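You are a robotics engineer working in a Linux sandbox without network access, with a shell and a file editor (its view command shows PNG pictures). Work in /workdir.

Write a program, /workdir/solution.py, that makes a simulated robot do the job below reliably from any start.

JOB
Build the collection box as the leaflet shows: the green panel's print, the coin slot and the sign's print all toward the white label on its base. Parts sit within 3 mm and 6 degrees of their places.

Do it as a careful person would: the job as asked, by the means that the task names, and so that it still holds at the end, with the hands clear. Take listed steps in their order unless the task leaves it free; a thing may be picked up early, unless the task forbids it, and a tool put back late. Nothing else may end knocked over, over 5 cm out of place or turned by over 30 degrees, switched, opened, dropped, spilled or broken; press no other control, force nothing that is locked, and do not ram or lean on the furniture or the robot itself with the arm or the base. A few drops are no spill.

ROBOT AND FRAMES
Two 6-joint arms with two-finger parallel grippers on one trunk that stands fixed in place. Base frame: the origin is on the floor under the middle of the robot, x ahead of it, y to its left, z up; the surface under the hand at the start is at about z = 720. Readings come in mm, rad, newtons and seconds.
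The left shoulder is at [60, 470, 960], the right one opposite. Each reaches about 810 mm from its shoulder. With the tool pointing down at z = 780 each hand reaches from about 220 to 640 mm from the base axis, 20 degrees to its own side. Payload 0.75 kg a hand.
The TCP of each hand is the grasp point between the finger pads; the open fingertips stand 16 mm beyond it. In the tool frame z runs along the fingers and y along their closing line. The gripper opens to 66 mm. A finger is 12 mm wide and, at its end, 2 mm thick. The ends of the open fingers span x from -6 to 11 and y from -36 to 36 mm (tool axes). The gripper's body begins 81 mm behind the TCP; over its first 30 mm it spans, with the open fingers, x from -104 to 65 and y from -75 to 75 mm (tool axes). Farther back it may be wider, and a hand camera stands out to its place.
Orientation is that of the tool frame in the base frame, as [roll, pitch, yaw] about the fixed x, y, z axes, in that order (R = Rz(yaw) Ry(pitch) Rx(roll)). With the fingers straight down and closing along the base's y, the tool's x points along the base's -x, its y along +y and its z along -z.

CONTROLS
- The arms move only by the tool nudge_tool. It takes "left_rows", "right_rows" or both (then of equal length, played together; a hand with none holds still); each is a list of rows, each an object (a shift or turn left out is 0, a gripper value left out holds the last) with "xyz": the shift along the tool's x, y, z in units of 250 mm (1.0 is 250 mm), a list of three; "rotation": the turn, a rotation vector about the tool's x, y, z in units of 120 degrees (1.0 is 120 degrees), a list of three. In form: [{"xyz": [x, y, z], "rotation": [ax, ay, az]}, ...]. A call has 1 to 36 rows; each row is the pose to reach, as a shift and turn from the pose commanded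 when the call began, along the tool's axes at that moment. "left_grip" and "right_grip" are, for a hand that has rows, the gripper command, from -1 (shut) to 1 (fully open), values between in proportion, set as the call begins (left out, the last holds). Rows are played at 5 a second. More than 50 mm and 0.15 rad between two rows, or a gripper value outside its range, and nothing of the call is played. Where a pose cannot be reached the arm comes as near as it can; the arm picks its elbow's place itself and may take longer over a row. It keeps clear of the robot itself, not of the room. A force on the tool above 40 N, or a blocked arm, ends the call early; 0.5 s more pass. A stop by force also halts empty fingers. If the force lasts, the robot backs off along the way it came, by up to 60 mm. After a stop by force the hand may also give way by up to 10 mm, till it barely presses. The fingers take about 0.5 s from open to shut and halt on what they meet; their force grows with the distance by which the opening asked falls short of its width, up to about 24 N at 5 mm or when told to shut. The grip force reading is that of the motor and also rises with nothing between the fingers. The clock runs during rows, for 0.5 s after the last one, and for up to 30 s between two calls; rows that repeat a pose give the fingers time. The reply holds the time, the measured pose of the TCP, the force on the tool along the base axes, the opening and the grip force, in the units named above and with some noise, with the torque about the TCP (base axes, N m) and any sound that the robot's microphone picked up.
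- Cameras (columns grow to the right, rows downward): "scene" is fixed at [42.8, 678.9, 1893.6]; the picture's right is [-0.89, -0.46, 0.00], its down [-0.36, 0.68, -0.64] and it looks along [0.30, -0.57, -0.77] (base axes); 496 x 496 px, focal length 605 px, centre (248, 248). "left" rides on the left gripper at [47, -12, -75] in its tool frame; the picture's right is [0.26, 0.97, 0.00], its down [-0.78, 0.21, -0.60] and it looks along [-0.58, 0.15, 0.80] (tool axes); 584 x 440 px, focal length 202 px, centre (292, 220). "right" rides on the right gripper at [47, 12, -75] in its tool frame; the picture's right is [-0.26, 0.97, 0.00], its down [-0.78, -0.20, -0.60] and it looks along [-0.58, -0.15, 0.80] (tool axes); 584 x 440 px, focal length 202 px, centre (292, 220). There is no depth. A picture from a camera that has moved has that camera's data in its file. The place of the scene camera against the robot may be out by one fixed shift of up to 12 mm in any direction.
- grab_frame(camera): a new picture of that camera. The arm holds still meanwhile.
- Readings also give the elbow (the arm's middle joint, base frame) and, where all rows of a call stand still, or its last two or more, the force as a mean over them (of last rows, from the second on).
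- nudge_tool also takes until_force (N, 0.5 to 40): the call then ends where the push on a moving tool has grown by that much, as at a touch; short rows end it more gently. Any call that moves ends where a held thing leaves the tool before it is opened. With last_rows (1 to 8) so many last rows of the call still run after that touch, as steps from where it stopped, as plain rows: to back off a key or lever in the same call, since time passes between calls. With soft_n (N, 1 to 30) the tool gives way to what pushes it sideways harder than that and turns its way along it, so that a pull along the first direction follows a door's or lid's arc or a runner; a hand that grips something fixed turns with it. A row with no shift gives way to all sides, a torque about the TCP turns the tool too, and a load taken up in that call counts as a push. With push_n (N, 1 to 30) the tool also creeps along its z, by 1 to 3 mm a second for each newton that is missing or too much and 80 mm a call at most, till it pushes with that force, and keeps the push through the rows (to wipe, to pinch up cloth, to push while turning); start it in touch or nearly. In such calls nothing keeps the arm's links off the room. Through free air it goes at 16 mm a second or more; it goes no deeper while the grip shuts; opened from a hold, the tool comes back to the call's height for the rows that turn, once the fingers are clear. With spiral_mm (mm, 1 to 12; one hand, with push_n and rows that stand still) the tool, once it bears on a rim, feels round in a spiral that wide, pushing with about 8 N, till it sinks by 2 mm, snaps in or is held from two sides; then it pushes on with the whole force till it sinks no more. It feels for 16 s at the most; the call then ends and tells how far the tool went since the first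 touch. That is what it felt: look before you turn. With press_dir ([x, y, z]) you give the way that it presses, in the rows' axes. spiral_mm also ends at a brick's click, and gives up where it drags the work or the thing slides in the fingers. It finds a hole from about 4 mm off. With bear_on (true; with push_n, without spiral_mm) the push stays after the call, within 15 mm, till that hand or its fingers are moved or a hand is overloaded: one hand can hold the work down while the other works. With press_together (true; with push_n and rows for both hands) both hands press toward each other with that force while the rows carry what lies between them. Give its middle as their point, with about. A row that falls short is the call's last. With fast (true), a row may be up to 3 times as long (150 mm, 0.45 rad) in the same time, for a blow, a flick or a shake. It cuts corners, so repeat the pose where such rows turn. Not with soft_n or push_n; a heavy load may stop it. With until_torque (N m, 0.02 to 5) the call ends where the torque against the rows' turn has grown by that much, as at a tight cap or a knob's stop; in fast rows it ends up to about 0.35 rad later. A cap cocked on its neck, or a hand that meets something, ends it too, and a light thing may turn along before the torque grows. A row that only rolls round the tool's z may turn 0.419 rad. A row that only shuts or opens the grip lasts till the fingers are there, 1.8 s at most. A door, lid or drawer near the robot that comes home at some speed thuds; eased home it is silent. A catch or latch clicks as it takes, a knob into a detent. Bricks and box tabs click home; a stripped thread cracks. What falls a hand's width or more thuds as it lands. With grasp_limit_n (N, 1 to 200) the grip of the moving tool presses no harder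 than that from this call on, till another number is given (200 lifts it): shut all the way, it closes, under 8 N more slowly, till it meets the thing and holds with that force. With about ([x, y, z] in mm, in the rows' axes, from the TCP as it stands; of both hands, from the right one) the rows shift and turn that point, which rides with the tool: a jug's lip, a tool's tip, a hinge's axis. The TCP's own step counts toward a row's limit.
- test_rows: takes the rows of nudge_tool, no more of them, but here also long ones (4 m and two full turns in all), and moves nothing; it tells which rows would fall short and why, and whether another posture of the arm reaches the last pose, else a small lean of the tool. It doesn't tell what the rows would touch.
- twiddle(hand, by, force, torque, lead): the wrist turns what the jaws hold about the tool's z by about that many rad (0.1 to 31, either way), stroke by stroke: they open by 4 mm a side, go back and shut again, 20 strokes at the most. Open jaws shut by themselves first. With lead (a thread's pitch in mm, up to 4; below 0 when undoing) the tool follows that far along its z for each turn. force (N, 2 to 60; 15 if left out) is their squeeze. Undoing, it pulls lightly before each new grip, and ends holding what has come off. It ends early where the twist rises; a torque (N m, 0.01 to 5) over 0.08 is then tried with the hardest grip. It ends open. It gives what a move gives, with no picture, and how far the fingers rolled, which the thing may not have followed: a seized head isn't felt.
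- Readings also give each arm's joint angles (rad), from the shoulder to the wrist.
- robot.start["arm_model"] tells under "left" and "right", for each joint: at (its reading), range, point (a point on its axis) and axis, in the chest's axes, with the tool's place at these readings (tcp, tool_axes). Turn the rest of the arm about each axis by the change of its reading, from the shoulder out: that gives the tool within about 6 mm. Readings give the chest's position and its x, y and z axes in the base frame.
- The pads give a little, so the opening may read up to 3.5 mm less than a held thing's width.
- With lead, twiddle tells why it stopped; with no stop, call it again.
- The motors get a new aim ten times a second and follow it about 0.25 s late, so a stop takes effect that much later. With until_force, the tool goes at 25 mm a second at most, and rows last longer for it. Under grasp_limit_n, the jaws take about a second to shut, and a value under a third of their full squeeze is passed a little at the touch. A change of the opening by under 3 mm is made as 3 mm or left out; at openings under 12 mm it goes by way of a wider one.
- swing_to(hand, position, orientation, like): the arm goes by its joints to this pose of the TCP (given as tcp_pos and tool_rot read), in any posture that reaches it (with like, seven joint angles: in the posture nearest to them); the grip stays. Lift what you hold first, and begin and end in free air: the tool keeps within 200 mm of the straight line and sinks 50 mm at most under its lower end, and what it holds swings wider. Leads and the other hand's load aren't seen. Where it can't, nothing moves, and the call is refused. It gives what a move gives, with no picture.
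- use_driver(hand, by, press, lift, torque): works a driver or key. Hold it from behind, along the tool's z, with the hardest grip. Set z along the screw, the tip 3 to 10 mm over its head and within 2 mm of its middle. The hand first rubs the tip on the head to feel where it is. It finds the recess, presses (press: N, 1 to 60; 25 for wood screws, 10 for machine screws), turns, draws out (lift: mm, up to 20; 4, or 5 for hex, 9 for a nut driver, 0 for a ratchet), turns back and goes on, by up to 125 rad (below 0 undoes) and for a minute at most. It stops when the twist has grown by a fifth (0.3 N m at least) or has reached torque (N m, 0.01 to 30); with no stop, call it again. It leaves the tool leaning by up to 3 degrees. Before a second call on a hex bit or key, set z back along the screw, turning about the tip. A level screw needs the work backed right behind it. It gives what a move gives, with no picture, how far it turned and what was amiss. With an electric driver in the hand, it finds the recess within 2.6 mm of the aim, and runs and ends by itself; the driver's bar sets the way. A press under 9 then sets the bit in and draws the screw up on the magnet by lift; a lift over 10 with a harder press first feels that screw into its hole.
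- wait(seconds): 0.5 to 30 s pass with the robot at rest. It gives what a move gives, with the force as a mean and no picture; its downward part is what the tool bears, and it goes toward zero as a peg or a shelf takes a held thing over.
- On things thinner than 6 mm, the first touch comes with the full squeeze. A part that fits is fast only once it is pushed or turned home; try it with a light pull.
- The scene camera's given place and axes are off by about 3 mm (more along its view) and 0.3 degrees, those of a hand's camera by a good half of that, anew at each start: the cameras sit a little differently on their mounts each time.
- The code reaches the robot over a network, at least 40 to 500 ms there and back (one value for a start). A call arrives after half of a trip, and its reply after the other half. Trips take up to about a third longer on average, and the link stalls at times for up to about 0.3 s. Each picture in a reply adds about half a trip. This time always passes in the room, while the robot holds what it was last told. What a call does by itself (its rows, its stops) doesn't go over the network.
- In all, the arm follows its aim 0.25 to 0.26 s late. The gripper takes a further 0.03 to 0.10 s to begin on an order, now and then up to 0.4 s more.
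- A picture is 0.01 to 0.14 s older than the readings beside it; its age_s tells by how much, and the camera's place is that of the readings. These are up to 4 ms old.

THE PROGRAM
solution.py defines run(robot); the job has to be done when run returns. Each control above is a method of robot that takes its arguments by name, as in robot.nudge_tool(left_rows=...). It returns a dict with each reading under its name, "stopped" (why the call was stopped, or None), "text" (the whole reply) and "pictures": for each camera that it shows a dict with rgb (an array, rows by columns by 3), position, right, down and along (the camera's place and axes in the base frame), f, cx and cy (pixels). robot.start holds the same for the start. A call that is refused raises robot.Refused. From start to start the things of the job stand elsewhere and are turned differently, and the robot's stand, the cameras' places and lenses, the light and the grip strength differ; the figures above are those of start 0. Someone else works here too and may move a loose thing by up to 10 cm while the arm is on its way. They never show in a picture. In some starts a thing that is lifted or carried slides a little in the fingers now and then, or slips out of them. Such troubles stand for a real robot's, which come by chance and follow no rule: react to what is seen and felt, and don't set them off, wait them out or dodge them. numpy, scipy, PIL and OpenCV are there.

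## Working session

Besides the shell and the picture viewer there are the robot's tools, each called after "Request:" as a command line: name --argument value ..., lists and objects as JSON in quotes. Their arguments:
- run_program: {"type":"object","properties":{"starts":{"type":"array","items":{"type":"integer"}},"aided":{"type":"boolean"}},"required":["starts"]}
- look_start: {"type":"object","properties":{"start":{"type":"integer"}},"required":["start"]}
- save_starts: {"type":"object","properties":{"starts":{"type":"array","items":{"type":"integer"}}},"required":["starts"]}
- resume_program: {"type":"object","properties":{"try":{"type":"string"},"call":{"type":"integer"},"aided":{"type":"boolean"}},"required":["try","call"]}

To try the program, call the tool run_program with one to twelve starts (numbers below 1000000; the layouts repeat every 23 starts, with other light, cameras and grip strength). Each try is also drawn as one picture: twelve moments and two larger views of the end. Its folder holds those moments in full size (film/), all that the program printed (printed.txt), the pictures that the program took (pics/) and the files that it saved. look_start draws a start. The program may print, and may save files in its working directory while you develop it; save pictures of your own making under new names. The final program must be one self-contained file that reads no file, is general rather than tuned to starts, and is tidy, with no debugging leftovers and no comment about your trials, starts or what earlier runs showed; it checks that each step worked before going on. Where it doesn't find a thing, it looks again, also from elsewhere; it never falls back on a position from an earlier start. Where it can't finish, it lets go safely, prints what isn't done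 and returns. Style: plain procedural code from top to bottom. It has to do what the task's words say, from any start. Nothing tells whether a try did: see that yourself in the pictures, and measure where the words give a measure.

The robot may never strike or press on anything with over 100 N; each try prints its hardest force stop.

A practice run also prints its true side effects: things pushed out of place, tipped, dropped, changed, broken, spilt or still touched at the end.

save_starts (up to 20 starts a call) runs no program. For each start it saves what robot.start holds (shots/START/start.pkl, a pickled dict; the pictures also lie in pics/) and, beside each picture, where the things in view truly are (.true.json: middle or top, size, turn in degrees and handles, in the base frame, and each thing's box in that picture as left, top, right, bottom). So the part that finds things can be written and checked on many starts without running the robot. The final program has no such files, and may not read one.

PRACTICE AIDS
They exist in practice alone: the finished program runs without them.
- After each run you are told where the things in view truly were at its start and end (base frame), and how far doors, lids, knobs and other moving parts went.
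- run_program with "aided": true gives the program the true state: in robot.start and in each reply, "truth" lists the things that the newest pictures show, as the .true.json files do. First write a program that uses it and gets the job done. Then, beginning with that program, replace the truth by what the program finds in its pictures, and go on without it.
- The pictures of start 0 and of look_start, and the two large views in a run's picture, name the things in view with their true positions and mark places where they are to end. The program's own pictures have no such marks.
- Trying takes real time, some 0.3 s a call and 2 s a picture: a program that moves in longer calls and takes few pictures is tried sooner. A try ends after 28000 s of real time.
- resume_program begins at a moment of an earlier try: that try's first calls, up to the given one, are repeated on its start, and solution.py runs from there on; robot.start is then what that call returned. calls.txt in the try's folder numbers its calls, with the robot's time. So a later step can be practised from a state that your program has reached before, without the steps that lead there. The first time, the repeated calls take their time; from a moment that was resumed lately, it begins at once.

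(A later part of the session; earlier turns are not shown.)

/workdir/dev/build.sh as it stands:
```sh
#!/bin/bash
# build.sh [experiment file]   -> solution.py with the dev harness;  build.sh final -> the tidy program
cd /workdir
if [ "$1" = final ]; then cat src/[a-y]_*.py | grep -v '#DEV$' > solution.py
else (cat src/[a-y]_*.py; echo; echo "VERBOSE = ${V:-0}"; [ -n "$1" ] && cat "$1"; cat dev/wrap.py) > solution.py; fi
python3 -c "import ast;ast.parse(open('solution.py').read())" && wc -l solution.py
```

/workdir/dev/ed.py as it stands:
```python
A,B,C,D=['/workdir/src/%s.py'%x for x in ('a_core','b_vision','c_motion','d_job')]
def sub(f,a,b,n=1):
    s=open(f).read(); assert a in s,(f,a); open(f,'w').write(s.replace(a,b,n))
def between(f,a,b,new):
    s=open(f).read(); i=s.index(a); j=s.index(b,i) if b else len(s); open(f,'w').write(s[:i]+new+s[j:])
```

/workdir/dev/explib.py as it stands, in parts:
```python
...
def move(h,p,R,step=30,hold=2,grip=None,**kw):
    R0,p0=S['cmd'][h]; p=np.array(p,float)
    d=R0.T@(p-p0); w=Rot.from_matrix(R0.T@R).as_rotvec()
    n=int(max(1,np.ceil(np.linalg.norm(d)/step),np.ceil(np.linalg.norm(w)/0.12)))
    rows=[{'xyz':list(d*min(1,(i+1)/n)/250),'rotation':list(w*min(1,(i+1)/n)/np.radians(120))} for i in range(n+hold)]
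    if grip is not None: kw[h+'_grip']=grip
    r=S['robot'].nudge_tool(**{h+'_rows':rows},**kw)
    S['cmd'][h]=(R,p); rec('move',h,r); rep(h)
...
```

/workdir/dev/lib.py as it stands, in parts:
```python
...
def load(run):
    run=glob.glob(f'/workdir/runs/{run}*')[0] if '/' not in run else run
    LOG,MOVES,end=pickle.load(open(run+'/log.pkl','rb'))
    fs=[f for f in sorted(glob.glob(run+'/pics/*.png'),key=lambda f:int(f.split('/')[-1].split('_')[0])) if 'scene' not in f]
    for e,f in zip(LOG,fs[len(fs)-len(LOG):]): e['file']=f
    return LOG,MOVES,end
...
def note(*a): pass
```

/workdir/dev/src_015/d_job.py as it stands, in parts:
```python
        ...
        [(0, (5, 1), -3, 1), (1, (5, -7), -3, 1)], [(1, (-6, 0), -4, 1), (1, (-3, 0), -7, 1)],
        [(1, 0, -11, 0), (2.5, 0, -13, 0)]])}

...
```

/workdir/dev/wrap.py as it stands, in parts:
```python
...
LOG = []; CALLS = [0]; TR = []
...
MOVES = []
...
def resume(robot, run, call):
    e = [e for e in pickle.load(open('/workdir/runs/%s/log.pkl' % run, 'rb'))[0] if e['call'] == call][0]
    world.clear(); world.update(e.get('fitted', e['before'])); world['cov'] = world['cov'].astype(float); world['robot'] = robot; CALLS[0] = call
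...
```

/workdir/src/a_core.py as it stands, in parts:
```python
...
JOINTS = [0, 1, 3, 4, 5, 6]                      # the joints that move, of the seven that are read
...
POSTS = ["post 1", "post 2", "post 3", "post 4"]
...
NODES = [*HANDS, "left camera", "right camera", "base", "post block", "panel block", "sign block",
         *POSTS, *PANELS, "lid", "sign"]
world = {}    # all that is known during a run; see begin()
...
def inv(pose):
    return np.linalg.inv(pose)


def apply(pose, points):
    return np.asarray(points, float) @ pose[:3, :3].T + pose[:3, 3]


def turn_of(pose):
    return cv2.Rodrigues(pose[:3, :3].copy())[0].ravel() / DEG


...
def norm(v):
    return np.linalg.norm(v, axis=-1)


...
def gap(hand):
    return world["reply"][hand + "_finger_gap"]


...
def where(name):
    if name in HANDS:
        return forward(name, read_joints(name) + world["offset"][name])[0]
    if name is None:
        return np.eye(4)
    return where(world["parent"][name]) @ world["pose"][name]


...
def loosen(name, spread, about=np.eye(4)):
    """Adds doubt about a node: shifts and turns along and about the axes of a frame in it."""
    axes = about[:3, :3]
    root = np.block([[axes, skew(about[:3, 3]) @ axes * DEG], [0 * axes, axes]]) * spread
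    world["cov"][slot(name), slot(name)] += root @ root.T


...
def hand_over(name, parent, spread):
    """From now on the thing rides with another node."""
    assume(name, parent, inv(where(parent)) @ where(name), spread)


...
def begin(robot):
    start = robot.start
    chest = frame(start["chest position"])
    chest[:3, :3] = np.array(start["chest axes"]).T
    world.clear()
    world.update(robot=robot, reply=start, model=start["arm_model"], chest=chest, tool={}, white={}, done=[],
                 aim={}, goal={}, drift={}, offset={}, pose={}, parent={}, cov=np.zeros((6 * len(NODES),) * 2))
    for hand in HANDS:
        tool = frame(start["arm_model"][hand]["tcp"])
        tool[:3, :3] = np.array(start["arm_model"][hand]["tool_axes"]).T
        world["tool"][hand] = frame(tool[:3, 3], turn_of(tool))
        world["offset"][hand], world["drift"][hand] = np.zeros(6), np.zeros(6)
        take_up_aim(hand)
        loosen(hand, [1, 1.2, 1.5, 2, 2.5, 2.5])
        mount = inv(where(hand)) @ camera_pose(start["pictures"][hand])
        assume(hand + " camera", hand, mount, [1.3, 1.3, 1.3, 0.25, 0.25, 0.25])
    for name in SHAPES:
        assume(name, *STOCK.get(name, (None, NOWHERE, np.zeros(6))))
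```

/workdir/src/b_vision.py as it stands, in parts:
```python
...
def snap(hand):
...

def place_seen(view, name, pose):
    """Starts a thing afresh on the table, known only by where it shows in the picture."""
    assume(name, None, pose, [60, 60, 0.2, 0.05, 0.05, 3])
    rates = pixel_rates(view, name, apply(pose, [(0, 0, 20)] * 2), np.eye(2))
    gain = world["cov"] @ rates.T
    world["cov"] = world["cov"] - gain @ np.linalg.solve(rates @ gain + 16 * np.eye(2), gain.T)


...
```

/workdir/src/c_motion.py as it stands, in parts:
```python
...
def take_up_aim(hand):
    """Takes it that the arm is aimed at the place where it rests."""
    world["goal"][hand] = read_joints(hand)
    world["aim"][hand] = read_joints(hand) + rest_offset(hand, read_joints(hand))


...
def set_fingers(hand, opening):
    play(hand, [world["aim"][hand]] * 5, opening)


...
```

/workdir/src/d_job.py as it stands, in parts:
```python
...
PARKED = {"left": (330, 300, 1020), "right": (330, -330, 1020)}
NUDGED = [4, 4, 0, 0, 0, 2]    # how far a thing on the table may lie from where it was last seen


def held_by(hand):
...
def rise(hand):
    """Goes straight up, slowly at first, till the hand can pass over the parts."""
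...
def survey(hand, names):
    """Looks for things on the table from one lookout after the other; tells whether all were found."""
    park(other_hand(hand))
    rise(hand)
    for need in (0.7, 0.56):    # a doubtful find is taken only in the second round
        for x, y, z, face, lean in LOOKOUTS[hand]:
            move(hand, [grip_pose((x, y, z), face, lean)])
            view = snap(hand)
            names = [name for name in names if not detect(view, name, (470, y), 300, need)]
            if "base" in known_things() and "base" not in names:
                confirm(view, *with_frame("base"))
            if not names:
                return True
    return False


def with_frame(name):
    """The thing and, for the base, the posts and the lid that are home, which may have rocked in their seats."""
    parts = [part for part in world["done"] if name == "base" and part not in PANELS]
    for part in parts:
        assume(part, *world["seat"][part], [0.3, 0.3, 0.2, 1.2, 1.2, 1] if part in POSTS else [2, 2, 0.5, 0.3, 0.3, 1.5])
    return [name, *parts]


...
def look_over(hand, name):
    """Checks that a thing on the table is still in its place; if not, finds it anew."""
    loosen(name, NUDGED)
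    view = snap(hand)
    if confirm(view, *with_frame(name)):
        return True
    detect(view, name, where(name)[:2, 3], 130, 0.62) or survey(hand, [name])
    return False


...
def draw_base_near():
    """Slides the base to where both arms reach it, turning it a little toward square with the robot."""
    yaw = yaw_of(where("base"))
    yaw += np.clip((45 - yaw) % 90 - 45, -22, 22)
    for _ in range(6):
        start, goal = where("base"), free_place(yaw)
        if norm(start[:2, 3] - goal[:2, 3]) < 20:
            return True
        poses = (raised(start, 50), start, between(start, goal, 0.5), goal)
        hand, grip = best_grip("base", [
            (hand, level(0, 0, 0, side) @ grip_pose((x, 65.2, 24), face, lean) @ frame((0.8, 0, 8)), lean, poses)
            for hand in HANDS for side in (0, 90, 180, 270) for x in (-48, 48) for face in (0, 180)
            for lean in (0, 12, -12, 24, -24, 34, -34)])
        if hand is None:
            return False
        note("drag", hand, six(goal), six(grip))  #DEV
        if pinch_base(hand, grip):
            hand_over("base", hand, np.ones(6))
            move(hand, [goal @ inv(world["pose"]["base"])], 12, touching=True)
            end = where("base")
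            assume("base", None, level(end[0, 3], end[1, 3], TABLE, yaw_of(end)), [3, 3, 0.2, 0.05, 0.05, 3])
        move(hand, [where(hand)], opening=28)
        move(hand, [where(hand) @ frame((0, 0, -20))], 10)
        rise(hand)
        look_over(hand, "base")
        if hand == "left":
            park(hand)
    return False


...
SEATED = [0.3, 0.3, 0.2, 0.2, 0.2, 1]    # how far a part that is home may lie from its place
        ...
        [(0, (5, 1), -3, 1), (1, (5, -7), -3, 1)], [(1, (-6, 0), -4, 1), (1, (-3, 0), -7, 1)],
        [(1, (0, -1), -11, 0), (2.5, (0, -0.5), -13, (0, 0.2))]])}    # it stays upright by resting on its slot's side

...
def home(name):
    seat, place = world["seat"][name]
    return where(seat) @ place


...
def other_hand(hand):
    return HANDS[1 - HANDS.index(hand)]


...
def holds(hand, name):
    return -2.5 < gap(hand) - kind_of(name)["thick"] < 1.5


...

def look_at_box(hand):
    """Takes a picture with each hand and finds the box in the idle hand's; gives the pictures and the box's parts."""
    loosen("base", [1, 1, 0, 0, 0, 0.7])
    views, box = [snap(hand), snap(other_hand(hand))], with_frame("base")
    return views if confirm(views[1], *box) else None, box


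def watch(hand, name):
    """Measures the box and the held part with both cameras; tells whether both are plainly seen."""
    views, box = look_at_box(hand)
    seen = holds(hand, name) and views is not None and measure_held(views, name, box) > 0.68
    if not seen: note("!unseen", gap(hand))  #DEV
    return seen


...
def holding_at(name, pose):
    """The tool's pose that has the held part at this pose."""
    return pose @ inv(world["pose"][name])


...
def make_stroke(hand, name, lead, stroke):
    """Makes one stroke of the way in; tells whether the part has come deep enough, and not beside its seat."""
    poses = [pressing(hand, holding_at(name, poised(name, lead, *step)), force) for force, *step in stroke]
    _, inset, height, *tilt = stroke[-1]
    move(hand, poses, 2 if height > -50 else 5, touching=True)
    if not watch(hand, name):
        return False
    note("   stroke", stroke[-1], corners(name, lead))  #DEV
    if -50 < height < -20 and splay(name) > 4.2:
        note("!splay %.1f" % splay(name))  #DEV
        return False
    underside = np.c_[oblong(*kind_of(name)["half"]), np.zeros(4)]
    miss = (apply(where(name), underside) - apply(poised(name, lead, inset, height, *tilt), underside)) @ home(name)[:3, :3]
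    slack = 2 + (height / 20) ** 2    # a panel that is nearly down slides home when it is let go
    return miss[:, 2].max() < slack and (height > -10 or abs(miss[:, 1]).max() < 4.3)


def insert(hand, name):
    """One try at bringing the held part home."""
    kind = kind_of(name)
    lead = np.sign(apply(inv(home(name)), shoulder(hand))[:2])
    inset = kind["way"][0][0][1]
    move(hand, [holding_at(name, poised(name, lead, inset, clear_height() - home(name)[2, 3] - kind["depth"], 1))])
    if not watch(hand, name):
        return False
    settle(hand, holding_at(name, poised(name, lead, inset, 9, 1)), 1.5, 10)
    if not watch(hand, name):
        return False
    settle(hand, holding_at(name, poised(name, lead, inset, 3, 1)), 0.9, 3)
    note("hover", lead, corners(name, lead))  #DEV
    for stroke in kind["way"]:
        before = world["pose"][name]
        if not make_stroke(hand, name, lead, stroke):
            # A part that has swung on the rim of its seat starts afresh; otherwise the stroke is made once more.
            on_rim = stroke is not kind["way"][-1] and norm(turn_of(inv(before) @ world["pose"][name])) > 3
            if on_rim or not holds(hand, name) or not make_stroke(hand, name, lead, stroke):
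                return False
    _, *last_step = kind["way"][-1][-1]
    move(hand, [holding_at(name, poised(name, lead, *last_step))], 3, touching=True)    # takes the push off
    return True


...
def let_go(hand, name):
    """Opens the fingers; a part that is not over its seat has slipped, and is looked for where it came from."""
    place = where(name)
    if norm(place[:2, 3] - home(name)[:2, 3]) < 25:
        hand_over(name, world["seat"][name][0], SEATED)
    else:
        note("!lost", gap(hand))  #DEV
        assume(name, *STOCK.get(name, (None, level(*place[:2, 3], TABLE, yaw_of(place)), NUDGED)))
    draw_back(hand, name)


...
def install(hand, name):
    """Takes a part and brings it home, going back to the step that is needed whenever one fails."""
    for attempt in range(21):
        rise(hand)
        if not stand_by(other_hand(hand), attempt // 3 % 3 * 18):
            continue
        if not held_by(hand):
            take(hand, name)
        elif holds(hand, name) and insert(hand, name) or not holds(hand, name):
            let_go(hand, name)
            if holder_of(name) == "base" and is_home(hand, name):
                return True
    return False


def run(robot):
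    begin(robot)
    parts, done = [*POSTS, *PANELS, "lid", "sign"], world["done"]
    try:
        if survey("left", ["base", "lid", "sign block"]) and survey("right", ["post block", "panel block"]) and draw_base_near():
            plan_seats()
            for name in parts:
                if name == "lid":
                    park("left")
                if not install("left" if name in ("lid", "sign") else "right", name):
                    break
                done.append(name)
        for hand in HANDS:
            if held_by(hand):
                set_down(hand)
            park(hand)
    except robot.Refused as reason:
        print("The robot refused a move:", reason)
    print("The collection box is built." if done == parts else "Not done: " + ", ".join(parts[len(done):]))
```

```bash
cd /workdir/dev && export OMP_NUM_THREADS=1 && cat > t53.py <<'E'
from lib import *
import sys,glob
R=[]
for f in sorted(sum([glob.glob('/workdir/runs/%s*/trace.txt'%a) for a in sys.argv[1:]],[])):
    name=None; r=f.split('/')[-2]; LOG,MOVES,_=load(r)
    for l in open(f):
        w=l.split()
        if len(w)<3: continue
        t=' '.join(w[2:])
        if ' grip ' in t: name=t.split(' grip')[0]
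        if name!='sign': continue
        if t.startswith('stroke'): c=int(w[0])
        if t.startswith('left'):
            m=[float(x) for x in t.split('[')[1].split(']')[0].split()]
            e=[e for e in LOG if e['call']==c][0]; world.clear(); world.update(e['fitted']); world['reply']=dict(world['reply'])
            N=inv(home('lid')@world['seat']['sign'][1]); out=[apply(N@where('lid'),(0,3.8,30))[1],apply(N@where('sign'),(0,0,68))[1]]
            for mv in [mv for mv in MOVES if mv[0]>c and mv[1]=='left'][:3]:
                q=np.array(world['reply']['left_joint angles']); q[JOINTS]=mv[3]; world['reply']['left_joint angles']=q
                out.append(apply(N@where('sign'),(0,0,68))[1])
            e=[e for e in LOG if e['call']==int(w[0])][0]; world.update(e['fitted']); N=inv(home('lid')@world['seat']['sign'][1])
            R.append([int(r.split('start')[1]),*out,apply(N@where('lid'),(0,3.8,30))[1],m[1]])
R=np.array(R); R=R[np.argsort(R[:,-1])]
print('start lid_y pinch_y(pressed) (push off) (opened) (drawn back) lid_after final_y'); np.set_printoptions(precision=1)
for lo,hi in ((-9,-1.4),(-1.4,1.4),(1.4,9)):
    S=R[(R[:,-1]>lo)&(R[:,-1]<=hi)]; print(len(S),S[:,1:].mean(0),S[:,1:].std(0))
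E
python3 t53.py 026 029 032
```

```text
start lid_y pinch_y(pressed) (push off) (opened) (drawn back) lid_after final_y
12 [-2.2 -3.1 -3.3 -3.1 -4.2  0.3 -2.9] [1.1 1.1 1.1 1.5 1.6 0.6 0.4]
26 [-1.1 -1.9 -1.9 -2.2 -3.2 -0.1 -0.2] [1.1 1.1 1.7 1.8 2.3 0.6 0.4]
16 [-1.2 -1.9 -2.3 -2.3 -3.7  0.3  2.5] [0.8 0.7 1.  1.2 1.4 0.8 0.5]
```

```bash
cd /workdir && python3 - <<'E'
import sys; sys.path.insert(0,'dev')
from ed import *
sub(A,'white={}, done=[],\n                 aim={}, goal={}, drift={}, offset={}, pose={}, parent={}, cov=np.zeros((6 * len(NODES),) * 2))',
 'white={},\n                 aim={}, goal={}, drift={}, offset={}, pose={}, parent={}, cov=np.zeros((6 * len(NODES),) * 2),\n                 done=[], fallen=[], missing=[])')
sub(B,'''def place_seen(view''','''def allow_leaning(name):
    """A thing that has fallen may lean on another."""
    if name in world["fallen"]:
        loosen(name, [0, 0, 6, 5, 5, 0])


def place_seen(view''')
sub(B,'''0.05, 0.05, 3])
    rates = pixel''','''0.05, 0.05, 3])
    allow_leaning(name)
    rates = pixel''')
sub(D,'''    loosen(name, NUDGED)
    view = snap(hand)''','''    loosen(name, NUDGED)
    allow_leaning(name)
    view = snap(hand)''')
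sub(D,'''            if not names:
                return True
    return False''','''            if not names:
                return True
    world["missing"] = names
    return False''')
sub(D,'''NUDGED = [4, 4, 0, 0, 0, 2]    # how far a thing on the table may lie from where it was last seen
''','''NUDGED = [4, 4, 0, 0, 0, 2]    # how far a thing on the table may lie from where it was last seen
UPRIGHT, ROCKED = 0.2, 1.2     # by how many degrees a post leans in its socket, left alone and touched
''')
sub(D,'def with_frame(name):','def with_frame(name, lean=ROCKED):')
sub(D,'[0.3, 0.3, 0.2, 1.2, 1.2, 1] if part in POSTS','[0.3, 0.3, 0.2, lean, lean, 1] if part in POSTS')
sub(D,'def look_at_box(hand):','def look_at_box(hand, lean):')
sub(D,'''snap(other_hand(hand))], with_frame("base")''','''snap(other_hand(hand))], with_frame("base", lean)''')
sub(D,'def watch(hand, name):','def watch(hand, name, lean):')
sub(D,'''    views, box = look_at_box(hand)
    seen =''','''    views, box = look_at_box(hand, lean)
    seen =''')
sub(D,'''    views, box = look_at_box(hand)
    share =''','''    views, box = look_at_box(hand, ROCKED)
    share =''')
between(D,'''    move(hand, poses, 2 if height''','''    note("   stroke"''','''    if height < -50:    # this far down, a panel is hidden, but its grooves guide it and it slides home when let go
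        move(hand, poses, 5, touching=True)
        return True
    move(hand, poses, 2, touching=True)
    if not watch(hand, name, ROCKED):
        return False
''')
sub(D,'if -50 < height < -20 and splay','if height < -20 and splay')
between(D,'''    slack = 2 + (height''','''

def insert''','''    return miss[:, 2].max() < 2 + (height / 20) ** 2 and (height > -10 or abs(miss[:, 1]).max() < 4.3)
''')
sub(D,'    if not watch(hand, name):','    if not watch(hand, name, UPRIGHT):',2)
between(D,'''            on_rim = stroke''','''    return True


def is_home''','''            on_rim = norm(turn_of(inv(before) @ world["pose"][name])) > 3
            if on_rim or not holds(hand, name) or not make_stroke(hand, name, lead, stroke):
                return False
    with_frame("base")
    move(hand, [holding_at(name, home(name))], 3, touching=True)    # takes the push off the box
''')
sub(D,'''        [(1, (0, -1), -11, 0), (2.5, (0, -0.5), -13, (0, 0.2))]])}    # it stays upright by resting on its slot's side''',
'''        [(1, 0, -11, 0), (2.5, 0, -13, 0)]])}''')
sub(D,'''        hand_over(name, world["seat"][name][0], SEATED)
    else:
        note("!lost", gap(hand))  #DEV
''','''        hand_over(name, world["seat"][name][0], SEATED)
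        set_fingers(hand, gap(hand) + 3.5)    # it comes to rest between the fingers
    else:
        note("!lost", gap(hand))  #DEV
        world["fallen"].append(name)
''')
sub(D,'''    for attempt in range(21):
        rise(hand)
''','''    for attempt in range(21):
        if world["missing"]:
            break
        rise(hand)
''')
sub(D,'''    print("The collection box is built."''','''    if world["missing"]:
        print("Not found: " + ", ".join(world["missing"]))
    print("The collection box is built."''')
E
cat > dev/x9.py <<'E'


def run(robot):
    resume(robot, "032_start262", 419)
    world.update(fallen=[], missing=[], reply=robot.start)
    take_up_aim("left")
    let_go("left", "lid")
    if not install("left", "lid"): return
    world["done"].append("lid")
    for k in range(5):
        if not install("left", "sign"): return
E
dev/build.sh dev/x9.py; sed -n '/^def make_stroke/,/^def set_down/p' src/d_job.py
```

```text
1374 solution.py
def make_stroke(hand, name, lead, stroke):
    """Makes one stroke of the way in; tells whether the part has come deep enough, and not beside its seat."""
    poses = [pressing(hand, holding_at(name, poised(name, lead, *step)), force) for force, *step in stroke]
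    _, inset, height, *tilt = stroke[-1]
    if height < -50:    # this far down, a panel is hidden, but its grooves guide it and it slides home when let go
        move(hand, poses, 5, touching=True)
        return True
    move(hand, poses, 2, touching=True)
    if not watch(hand, name, ROCKED):
        return False
    note("   stroke", stroke[-1], corners(name, lead))  #DEV
    if height < -20 and splay(name) > 4.2:
        note("!splay %.1f" % splay(name))  #DEV
        return False
    underside = np.c_[oblong(*kind_of(name)["half"]), np.zeros(4)]
    miss = (apply(where(name), underside) - apply(poised(name, lead, inset, height, *tilt), underside)) @ home(name)[:3, :3]
    return miss[:, 2].max() < 2 + (height / 20) ** 2 and (height > -10 or abs(miss[:, 1]).max() < 4.3)


def insert(hand, name):
    """One try at bringing the held part home."""
    kind = kind_of(name)
    lead = np.sign(apply(inv(home(name)), shoulder(hand))[:2])
    inset = kind["way"][0][0][1]
    move(hand, [holding_at(name, poised(name, lead, inset, clear_height() - home(name)[2, 3] - kind["depth"], 1))])
    if not watch(hand, name, UPRIGHT):
        return False
    settle(hand, holding_at(name, poised(name, lead, inset, 9, 1)), 1.5, 10)
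    if not watch(hand, name, UPRIGHT):
        return False
    settle(hand, holding_at(name, poised(name, lead, inset, 3, 1)), 0.9, 3)
    note("hover", lead, corners(name, lead))  #DEV
    for stroke in kind["way"]:
        before = world["pose"][name]
        if not make_stroke(hand, name, lead, stroke):
            # A part that has swung on the rim of its seat starts afresh; otherwise the stroke is made once more.
            on_rim = norm(turn_of(inv(before) @ world["pose"][name])) > 3
            if on_rim or not holds(hand, name) or not make_stroke(hand, name, lead, stroke):
                return False
    with_frame("base")
    move(hand, [holding_at(name, home(name))], 3, touching=True)    # takes the push off the box
    return True


def is_home(hand, name):
    """Whether both cameras show the part in its place."""
    seat, place = world["seat"][name]
    assume(name, seat, place, [0.7, 0.7, 2, 2 if name == "sign" else 1, 1, 1.5])
    views, box = look_at_box(hand, ROCKED)
    share = fit(views, [name, *box])[name] if views else 0
    miss = deviation(name)
    note("left", share, miss)  #DEV
    limit = 3 if name in PANELS else 1.8    # the posts hide much of a panel
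    if share < 0.6 or max(norm(miss[:2]), miss[2] / 2) > limit or name in PANELS and splay(name) > 2.7:
        note("!nothome")  #DEV
        return False
    assume(name, seat, place, SEATED)
    return True


def let_go(hand, name):
    """Opens the fingers; a part that is not over its seat has slipped, and is looked for where it came from."""
    place = where(name)
    if norm(place[:2, 3] - home(name)[:2, 3]) < 25:
        hand_over(name, world["seat"][name][0], SEATED)
        set_fingers(hand, gap(hand) + 3.5)    # it comes to rest between the fingers
    else:
        note("!lost", gap(hand))  #DEV
        world["fallen"].append(name)
        assume(name, *STOCK.get(name, (None, level(*place[:2, 3], TABLE, yaw_of(place)), NUDGED)))
    draw_back(hand, name)


def set_down(hand):
```

```bash
cd /workdir && ls && wc -l src/*.py && cat dev/build.sh
```

```text
dev
pics
runs
shots
solution.py
src
start0
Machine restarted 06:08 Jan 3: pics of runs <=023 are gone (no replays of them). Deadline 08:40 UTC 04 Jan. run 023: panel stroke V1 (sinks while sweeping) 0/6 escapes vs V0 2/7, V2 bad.
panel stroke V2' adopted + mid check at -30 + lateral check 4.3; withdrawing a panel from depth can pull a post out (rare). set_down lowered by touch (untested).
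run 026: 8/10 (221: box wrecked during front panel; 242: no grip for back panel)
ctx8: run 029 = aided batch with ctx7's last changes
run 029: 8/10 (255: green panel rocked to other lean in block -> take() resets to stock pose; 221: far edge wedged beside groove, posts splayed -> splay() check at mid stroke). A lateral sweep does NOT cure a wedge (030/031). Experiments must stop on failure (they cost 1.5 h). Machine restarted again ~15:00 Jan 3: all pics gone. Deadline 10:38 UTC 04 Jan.
run 032 = aided batch after splay check, on_rim restart, lid stroke1 0.5N, 21 attempts
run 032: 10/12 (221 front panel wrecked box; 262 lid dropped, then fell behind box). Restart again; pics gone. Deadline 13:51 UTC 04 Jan
ctx8 edits: posts UPRIGHT prior at hover (t51.py showed 1-2 mm bias for opaque panels), last panel stroke unchecked, fallen lid may lean, sign released centred + caged, stop when survey fails. x9 = resume test 262.
  355 src/a_core.py
  268 src/b_vision.py
  102 src/c_motion.py
  559 src/d_job.py
 1284 total
#!/bin/bash
# build.sh [experiment file]   -> solution.py with the dev harness;  build.sh final -> the tidy program
cd /workdir
if [ "$1" = final ]; then cat src/[a-y]_*.py | grep -v '#DEV$' > solution.py
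else (cat src/[a-y]_*.py; echo; echo "VERBOSE = ${V:-0}"; [ -n "$1" ] && cat "$1"; cat dev/wrap.py) > solution.py; fi
python3 -c "import ast;ast.parse(open('solution.py').read())" && wc -l solution.py
```

```bash
cd /workdir && cat src/d_job.py | head -420
```

```text
# ---------------------------------------------------------------- finding

# Where each hand looks over the table from: x, y, z of its pinch, its turn and its lean.
LOOKOUTS = {"left": [(370, 80, 990, 0, -6), (420, 270, 990, 0, -14), (400, 90, 970, 0, -22),
                     (480, 330, 970, 0, -16), (310, 60, 1010, 0, 0), (320, 290, 1010, 0, 0)],
            "right": [(330, -330, 1020, 0, -6), (460, -330, 990, 0, -12), (400, -170, 990, 0, -10),
                      (300, -330, 1020, 0, 4), (450, -250, 980, 0, -24), (320, -90, 1010, 0, -4)]}
PARKED = {"left": (330, 300, 1020), "right": (330, -330, 1020)}
NUDGED = [4, 4, 0, 0, 0, 2]    # how far a thing on the table may lie from where it was last seen
UPRIGHT, ROCKED = 0.2, 1.2     # by how many degrees a post leans in its socket, left alone and touched


def held_by(hand):
    return next(iter(riders(hand)), None)


def corners_of(names):
    return np.vstack([apply(where(name), SHAPES[name]["edges"]).reshape(-1, 3) for name in names])


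def clear_height():
    """The height at which the fingertips, or what they carry, pass over all the parts."""
    standing = [name for name in SHAPES if world["parent"][name] not in HANDS]
    return 35 + max(TABLE + 124, corners_of(standing)[:, 2].max())


def rise(hand):
    """Goes straight up, slowly at first, till the hand can pass over the parts."""
    lowest = where(held_by(hand))[2, 3] if held_by(hand) else apply(where(hand), PINCH)[2]
    start, height = where(hand), clear_height() - lowest
    if height > 30:
        move(hand, [raised(start, 26)], 6, touching=True)
    if height > 5:
        move(hand, [raised(start, height)], 20)


def park(hand):
    rise(hand)
    move(hand, [grip_pose(PARKED[hand], 0, -10)])


def survey(hand, names):
    """Looks for things on the table from one lookout after the other; tells whether all were found."""
    park(other_hand(hand))
    rise(hand)
    for need in (0.7, 0.56):    # a doubtful find is taken only in the second round
        for x, y, z, face, lean in LOOKOUTS[hand]:
            move(hand, [grip_pose((x, y, z), face, lean)])
            view = snap(hand)
            names = [name for name in names if not detect(view, name, (470, y), 300, need)]
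            if "base" in known_things() and "base" not in names:
                confirm(view, *with_frame("base"))
            if not names:
                return True
    world["missing"] = names
    return False


def with_frame(name, lean=ROCKED):
    """The thing and, for the base, the posts and the lid that are home, which may have rocked in their seats."""
    parts = [part for part in world["done"] if name == "base" and part not in PANELS]
    for part in parts:
        assume(part, *world["seat"][part], [0.3, 0.3, 0.2, lean, lean, 1] if part in POSTS else [2, 2, 0.5, 0.3, 0.3, 1.5])
    return [name, *parts]


def look(hand, holder, name):
    return confirm(snap(hand), *dict.fromkeys([*with_frame(holder), name]))


def look_over(hand, name):
    """Checks that a thing on the table is still in its place; if not, finds it anew."""
    loosen(name, NUDGED)
    allow_leaning(name)
    view = snap(hand)
    if confirm(view, *with_frame(name)):
        return True
    detect(view, name, where(name)[:2, 3], 130, 0.62) or survey(hand, [name])
    return False


def contrast(view, name, points, ground):
    """How far the colours at points of a part differ from those of its ground."""
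    colours, plain = (pixels_at(view, project(view, apply(where(name), some))).clip(0) + 10 for some in (points, ground))
    return norm(np.log(colours / np.median(plain, axis=0)))


def read_grooves(view, name):
    """Turns the post's frame so that its grooves lie where its top shows them; tells whether it does."""
    notches = np.vstack([spots((6.5, 8), (-3, -2), 116), spots((-3, -2), (6.5, 8), 116)])
    turns = [level(0, 0, 0, yaw) for yaw in (0, 90, 180, 270)]
    depths = [contrast(view, name, apply(turn, notches), spots((-3, 0, 3), (-3, 0, 3), 116)).mean() for turn in turns]
    note("grooves", np.array(depths))  #DEV
    assume(name, holder_of(name), world["pose"][name] @ turns[np.argmax(depths)], STOCK[name][2])
    return max(depths) > 0.5 + sorted(depths)[-2]


def read_print(view, name):
    """Turns the part's frame so that its front is the printed face; tells whether the face is in view."""
    face = np.array([(x, 0, z) for x in range(-24, 25, 2) for z in range(30, 82, 2)], float)
    face = face[in_view(view, apply(where(name), face), [])]
    if len(face) < 400:
        return False
    printed = np.mean(contrast(view, name, face, face) > 0.5)
    note("print", name, printed, len(face))  #DEV
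    if (printed > 0.1) != (apply(inv(where(name)), where(view["camera"])[:3, 3])[1] < 0):
        assume(name, holder_of(name), world["pose"][name] @ level(0, 0, 0, 180), STOCK[name][2])
    return True


def bumps(pose, points):
    """Whether the gripper, with its tool at this pose, meets any of the points."""
    return any((apply(inv(part), points) @ planes[:, :3].T + planes[:, 3]).max(1).min() < 0
               for part, solids in hand_solids(pose, 10) for planes in solids)


def best_grip(name, options):
    """Of (hand, grip, lean, poses of the thing), the hand and grip that reach all poses freely, with the least lean."""
    others = corners_of([other for other in known_things() if other != name])
    best, best_worth = (None, None), -np.inf
    for hand, grip, lean, poses in sorted(options, key=lambda option: abs(option[2])):
        cost = 0.008 * abs(lean) + 0.01 * max(0, -lean - 8)
        if 0.4 - cost > best_worth and not any(bumps(pose @ grip, others) for pose in poses):
            margin = min(0.4, *[room(hand, pose @ grip) for pose in poses])
            if margin > -0.15 and margin - cost > best_worth:
                best, best_worth = (hand, grip), margin - cost
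    return best


# ---------------------------------------------------------------- the base

WORKPLACE = (362, -30)    # where both arms reach the whole height of the box


def free_place(yaw):
    """A place for the base that both arms reach, with a clear way there."""
    start = where("base")
    others = np.vstack([apply(where(name), fringe(x, y, 0)) for name, x, y in
                        (("lid", 68, 68), ("post block", 120, 25), ("panel block", 120, 65))])
    best, best_cost = None, np.inf
    for x in range(362, 440, 8):
        for y in range(-110, 40, 8):
            goal = level(x, y, TABLE, yaw)
            clear = min(abs(apply(inv(between(start, goal, share)), others)[:, :2]).max(1).min() - 72 for share in (0.3, 0.6, 1))
            cost = np.hypot(x - WORKPLACE[0], y - WORKPLACE[1]) + 4 * max(0, 18 - clear)
            if cost < best_cost:
                best, best_cost = goal, cost
    return best


def pinch_base(hand, grip):
    """Comes down to the base, looking at it on the way, and pinches the outer wall of a socket."""
    move(hand, [raised(where("base") @ grip, 150)], opening=28)
    if not look_over(hand, "base"):
        return False
    for height in (50, 22):
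        settle(hand, where("base") @ grip @ frame((0, 0, -height)), 1.5)
        if not confirm(snap(hand), "base"):
            return False
    settle(hand, where("base") @ grip @ frame((0, 0, -12)), 1.0, 6)
    move(hand, [where("base") @ grip], 4)
    set_fingers(hand, 0)
    note("gap", gap(hand))  #DEV
    return 10 < gap(hand) < 16


def draw_base_near():
    """Slides the base to where both arms reach it, turning it a little toward square with the robot."""
    yaw = yaw_of(where("base"))
    yaw += np.clip((45 - yaw) % 90 - 45, -22, 22)
    for _ in range(6):
        start, goal = where("base"), free_place(yaw)
        if norm(start[:2, 3] - goal[:2, 3]) < 20:
            return True
        poses = (raised(start, 50), start, between(start, goal, 0.5), goal)
        hand, grip = best_grip("base", [
            (hand, level(0, 0, 0, side) @ grip_pose((x, 65.2, 24), face, lean) @ frame((0.8, 0, 8)), lean, poses)
            for hand in HANDS for side in (0, 90, 180, 270) for x in (-48, 48) for face in (0, 180)
            for lean in (0, 12, -12, 24, -24, 34, -34)])
        if hand is None:
            return False
        note("drag", hand, six(goal), six(grip))  #DEV
        if pinch_base(hand, grip):
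            hand_over("base", hand, np.ones(6))
            move(hand, [goal @ inv(world["pose"]["base"])], 12, touching=True)
            end = where("base")
            assume("base", None, level(end[0, 3], end[1, 3], TABLE, yaw_of(end)), [3, 3, 0.2, 0.05, 0.05, 3])
        move(hand, [where(hand)], opening=28)
        move(hand, [where(hand) @ frame((0, 0, -20))], 10)
        rise(hand)
        look_over(hand, "base")
        if hand == "left":
            park(hand)
    return False


# ---------------------------------------------------------------- the parts

SOCKETS = [level(-48, -48, 8, 0), level(48, -48, 8, 90), level(48, 48, 8, 180), level(-48, 48, 8, 270)]
SEATED = [0.3, 0.3, 0.2, 0.2, 0.2, 1]    # how far a part that is home may lie from its place

# For each kind of part: the point of the pinch, the part's thickness there, the opening to come with,
# how deep it goes into its seat, its half sizes there, and by how many degrees it is tilted to go in.
# Its way in is a list of strokes with a check after each.  A stroke is a list of steps:
# the force to press with, then the inset, height, share of the tilt and swing that poised() takes.
KINDS = {
    "post": dict(pinch=(-2.5, -2.5, 50), thick=20, opening=38, depth=16, half=(10, 10), tilt=(7, 7), way=[
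        [(0, 3, -5, 1), (0, -2, -6, 1), (1.5, -1, -6, 0.7)],
        [(1.5, -1, -10, 0.5), (2, 0, -14, 0), (3.5, 0, -16, 0)]]),
    "panel": dict(pinch=(0, 0, 58), thick=3, opening=24, depth=100, half=(42.5, 1.5), tilt=(6, 6), way=[
        [(0, (2.2, 1), -3, 1), (1, (2.2, -7), -3, 1), (0.5, (0, -1), -5, 1)],
        [(0, (-2.5, -1), -6, 1, -1), (0, (-2.5, -1), -11.5, 1, -1.5), (1, (-2.5, -3), -12, 0.9, 2), (1, (-2.5, -4), -12, 0.7, 3),
         (0.5, (-1, 0), -12, 0.5)],
        [(0.5, 0, -18, 0), (0.5, 0, -40, 0)], [(0.5, 0, -95, 0), (2.5, 0, -100, 0)]]),
    "lid": dict(pinch=(0, 3.8, 21), thick=22, opening=44, depth=9, half=(58, 58), tilt=(3.5, 3.5), way=[
        [(0.5, -3, -6.5, 1)], [(1, 6, -6.5, 1)],
        [(1, 4, -7, 0.4), (1, 2, -8, 0), (2, (3, -3), -9, 0), (2, (-3, 3), -9, 0), (2, 3, -9, 0), (2, -3, -9, 0), (2.5, 0, -9, 0)]]),
    "sign": dict(pinch=(0, 0, 68), thick=4, opening=26, depth=13, half=(18, 2), tilt=(7, 6), way=[
        [(0, (5, 1), -3, 1), (1, (5, -7), -3, 1)], [(1, (-6, 0), -4, 1), (1, (-3, 0), -7, 1)],
        [(1, 0, -11, 0), (2.5, 0, -13, 0)]])}


def kind_of(name):
    return KINDS["post" if name in POSTS else "panel" if name in PANELS else name]


def holder_of(name):
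    """The thing on the table that the part stands in, or the part itself."""
    return name if world["parent"][name] is None else holder_of(world["parent"][name])


def plan_seats():
    """Gives each part the thing that takes it and its place there; the far sockets are filled first."""
    sockets = sorted(SOCKETS, key=lambda socket: -norm((where("base") @ socket)[:3, 3] - shoulder("right")))
    walls = [level(0, 50.5, 24), level(-50.5, 0, 24, 90), level(50.5, 0, 24, 90), level(0, -50.5, 24)]
    world["seat"] = {name: ("base", place) for name, place in zip([*POSTS, *PANELS, "lid"], [*sockets, *walls, level(0, 0, 115)])}
    world["seat"]["sign"] = ("lid", level(0, 3.8, 23.5))


def shoulder(hand):
    return apply(world["chest"], world["model"][hand]["point"][1])


def home(name):
    seat, place = world["seat"][name]
    return where(seat) @ place


def deviation(name):
    """How far the part's middle lies from its place."""
    middle = (0, 0, SHAPES[name]["edges"][..., 2].max() / 2)
    return apply(inv(home(name)) @ where(name), middle) - middle


def other_hand(hand):
    return HANDS[1 - HANDS.index(hand)]


def stand_by(hand, aside):
    """Has the idle hand watch the box from its own side, turned aside by some degrees; tells whether it sees it."""
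    for _ in range(2):
        middle = where("base")[:2, 3]
        face = np.arctan2(*(middle - shoulder(hand)[:2])[::-1]) / DEG - aside * np.sign(shoulder(hand)[1])
        pose = grip_pose(apply(level(*middle, 935, face), (-215, 0, 0)), face, -30)
        if norm(pose[:3, 3] - where(hand)[:3, 3]) > 30:
            rise(hand)
            move(hand, [pose], opening=66)
        if look_over(hand, "base"):
            return True
    return False


def inspect(hand, name):
    """Looks at a part in its holder, and reads which way its grooves or its print face."""
    part = where(name)
    if name in POSTS:
        poses = [where(holder_of(name)) @ grip_pose(world["pose"][name][:3, 3] + (0, 0, 150), face, 0) for face in (0, 180)]
    else:
        side = np.sign(apply(inv(part), shoulder(hand))[1])
        poses = [part @ grip_pose((0, 50 * side, 160), -90 * side, -5)]
    move(hand, [max(poses, key=lambda pose: room(hand, pose))], opening=60)
    if not look_over(hand, holder_of(name)):
        return False
    view = snap(hand)
    return confirm(view, holder_of(name), name) and (read_grooves if name in POSTS else read_print)(view, name)


def choose_grip(hand, name):
    """The pinch that suits both the part's holder and its seat; posts are pinched across their row."""
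    kind, options = kind_of(name), []
    poses = [where(name), raised(where(name), 70), home(name), raised(home(name), max(50, kind["depth"] + 15))]
    for face in (0, 90, 180, 270) if name in POSTS else (0, 180):
        point = np.array(kind["pinch"], float)
        if name in POSTS:
            point[1 - face // 90 % 2] = 0
        if name not in POSTS or abs((world["pose"][name] @ level(0, 0, 0, face))[0, 0]) > 0.7:
            options += [(hand, grip_pose(point, face, lean), lean, poses) for lean in (0, 8, -8, 15, -15, 22, -22, 30, -30)]
    grip = best_grip(name, options)[1]
    note(name, "grip", six(grip) if grip is not None else None, grip is not None and [round(float(room(hand, p @ grip)), 2) for p in poses])  #DEV
    return grip


def holds(hand, name):
    return -2.5 < gap(hand) - kind_of(name)["thick"] < 1.5


def take(hand, name):
    """Comes down over a part, looking at it on the way, and pinches it."""
    kind, holder = kind_of(name), holder_of(name)
    if holder not in ("base", name):
        assume(name, *STOCK[name])    # it may have rocked since it was last seen
    if name in (*POSTS, "front panel", "sign") and holder != "base" and not inspect(hand, name):
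        return
    grip = choose_grip(hand, name)
    if grip is None:
        return
    move(hand, [raised(where(name) @ grip, clear_height() - apply(where(name) @ grip, PINCH)[2])], opening=kind["opening"])
    if not look_over(hand, holder):
        return
    for height in (overhang(name) + 12, 8):
        settle(hand, raised(where(name) @ grip, height), 1.5, 15)
        if not look(hand, holder, name):
            return
    settle(hand, where(name) @ grip, 1.2, 5)
    set_fingers(hand, 0)
    note("gap", gap(hand))  #DEV
    if holds(hand, name):
        # The fingers centre the part and turn it square to their faces.
        miss = inv(where(hand)) @ where(name) @ grip
        assume(name, hand, inv(grip), np.zeros(6))
        shift_in_pinch(name, [0.7, 0.15, 0.7, 1.2, 1, 0.4], (apply(miss, PINCH) - PINCH) * (1, 0, 1), turn_of(miss)[1])
        rise(hand)
    else:
        draw_back(hand, name)


def overhang(name):
    """How far the part stands up beyond the pinch."""
    return SHAPES[name]["edges"][..., 2].max() - kind_of(name)["pinch"][2]


def draw_back(hand, name):
    """Opens the fingers and draws them off the part."""
    move(hand, [where(hand)], opening=kind_of(name)["opening"])
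    move(hand, [where(hand) @ frame((0, 0, -overhang(name) - 15))], 12)
    rise(hand)


def shift_in_pinch(name, spread, shift=0, swing=0):
    """Shifts a held part, swings it about the closing line, and adds doubt about it in the tool's axes."""
    world["pose"][name] = frame(PINCH + shift, (0, swing, 0)) @ frame(-PINCH) @ world["pose"][name]
    loosen(name, spread, inv(world["pose"][name]) @ frame(PINCH))


def seek_held(views, name):
    """Finds a part that has slid or swung far in the fingers."""
    memory, tried = remember(), []
    down = -where(views[0]["hand"])[2, :3] * (1, 0, 1)
    for slide in np.arange(-20, 30, 2):
        for swing in chance.normal(size=3) * (0, 5, 22):
            shift_in_pinch(name, [2, 0.1, 1.5, 1.5, 3, 0.4], slide * down, swing)
            tried.append((fit(views, [name])[name], remember()))
            restore(memory)
    keep_best(tried)


def fit_held(views, name, others, slip, doubt, handicap):
    """Tries a fit of a held part, with doubt about its slip and the arms; gives its worth and its result."""
    memory = remember()
    shift_in_pinch(name, slip * np.array([0.6, 0.03, 0.6, 0.4, 2.5, 0.2]))
    for view in views:
        loosen(view["hand"], doubt * np.ones(6))
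    shares, result = fit(views, [name, *others]), remember()
    restore(memory)
    return (shares[name] + shares["all"]) / 2 - handicap, result


def measure_held(views, name, others):
    """Fits a held part, allowing for more slip if the fit is poor; gives the share of the edges that match."""
    tried = [fit_held(views, name, others, 1, 0, 0)]
    if tried[0][0] < 0.86:
        tried += [fit_held(views, name, others, 4, 0, 0.03), fit_held(views, name, others, 1, 0.8, 0.03)]
    if max(worth for worth, _ in tried) < 0.82:
        fit(views, others)
        seek_held(views, name)
        tried.append(fit_held(views, name, others, 2, 0, 0.07))
        note("seek", np.array([worth for worth, _ in tried]), six(tried[-1][1]["pose"][name] @ inv(tried[0][1]["pose"][name])))  #DEV
    return keep_best(tried)


def look_at_box(hand, lean):
    """Takes a picture with each hand and finds the box in the idle hand's; gives the pictures and the box's parts."""
    loosen("base", [1, 1, 0, 0, 0, 0.7])
    views, box = [snap(hand), snap(other_hand(hand))], with_frame("base", lean)
    return views if confirm(views[1], *box) else None, box


def watch(hand, name, lean):
    """Measures the box and the held part with both cameras; tells whether both are plainly seen."""
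    views, box = look_at_box(hand, lean)
    seen = holds(hand, name) and views is not None and measure_held(views, name, box) > 0.68
    if not seen: note("!unseen", gap(hand))  #DEV
    return seen


def poised(name, lead, inset, height, tilt, swing=0):
    """The pose of a part over its seat, tilted down toward its lead corner.

    That corner lies by inset inside the seat's corner, at a height over the seat's rim,
    and the part is swung about it so that its other end goes that far toward the lead side.
    """
    kind = kind_of(name)
    corner = np.r_[lead * kind["half"], 0]
    angles = lead * kind["tilt"] * tilt
    pose = frame(corner + (*(-lead * inset), kind["depth"] + height), (0, 0, -lead.prod() * swing / kind["half"][0] / 2 / DEG))
    return home(name) @ pose @ frame(turn=(-angles[1], angles[0], 0)) @ frame(-corner)
```

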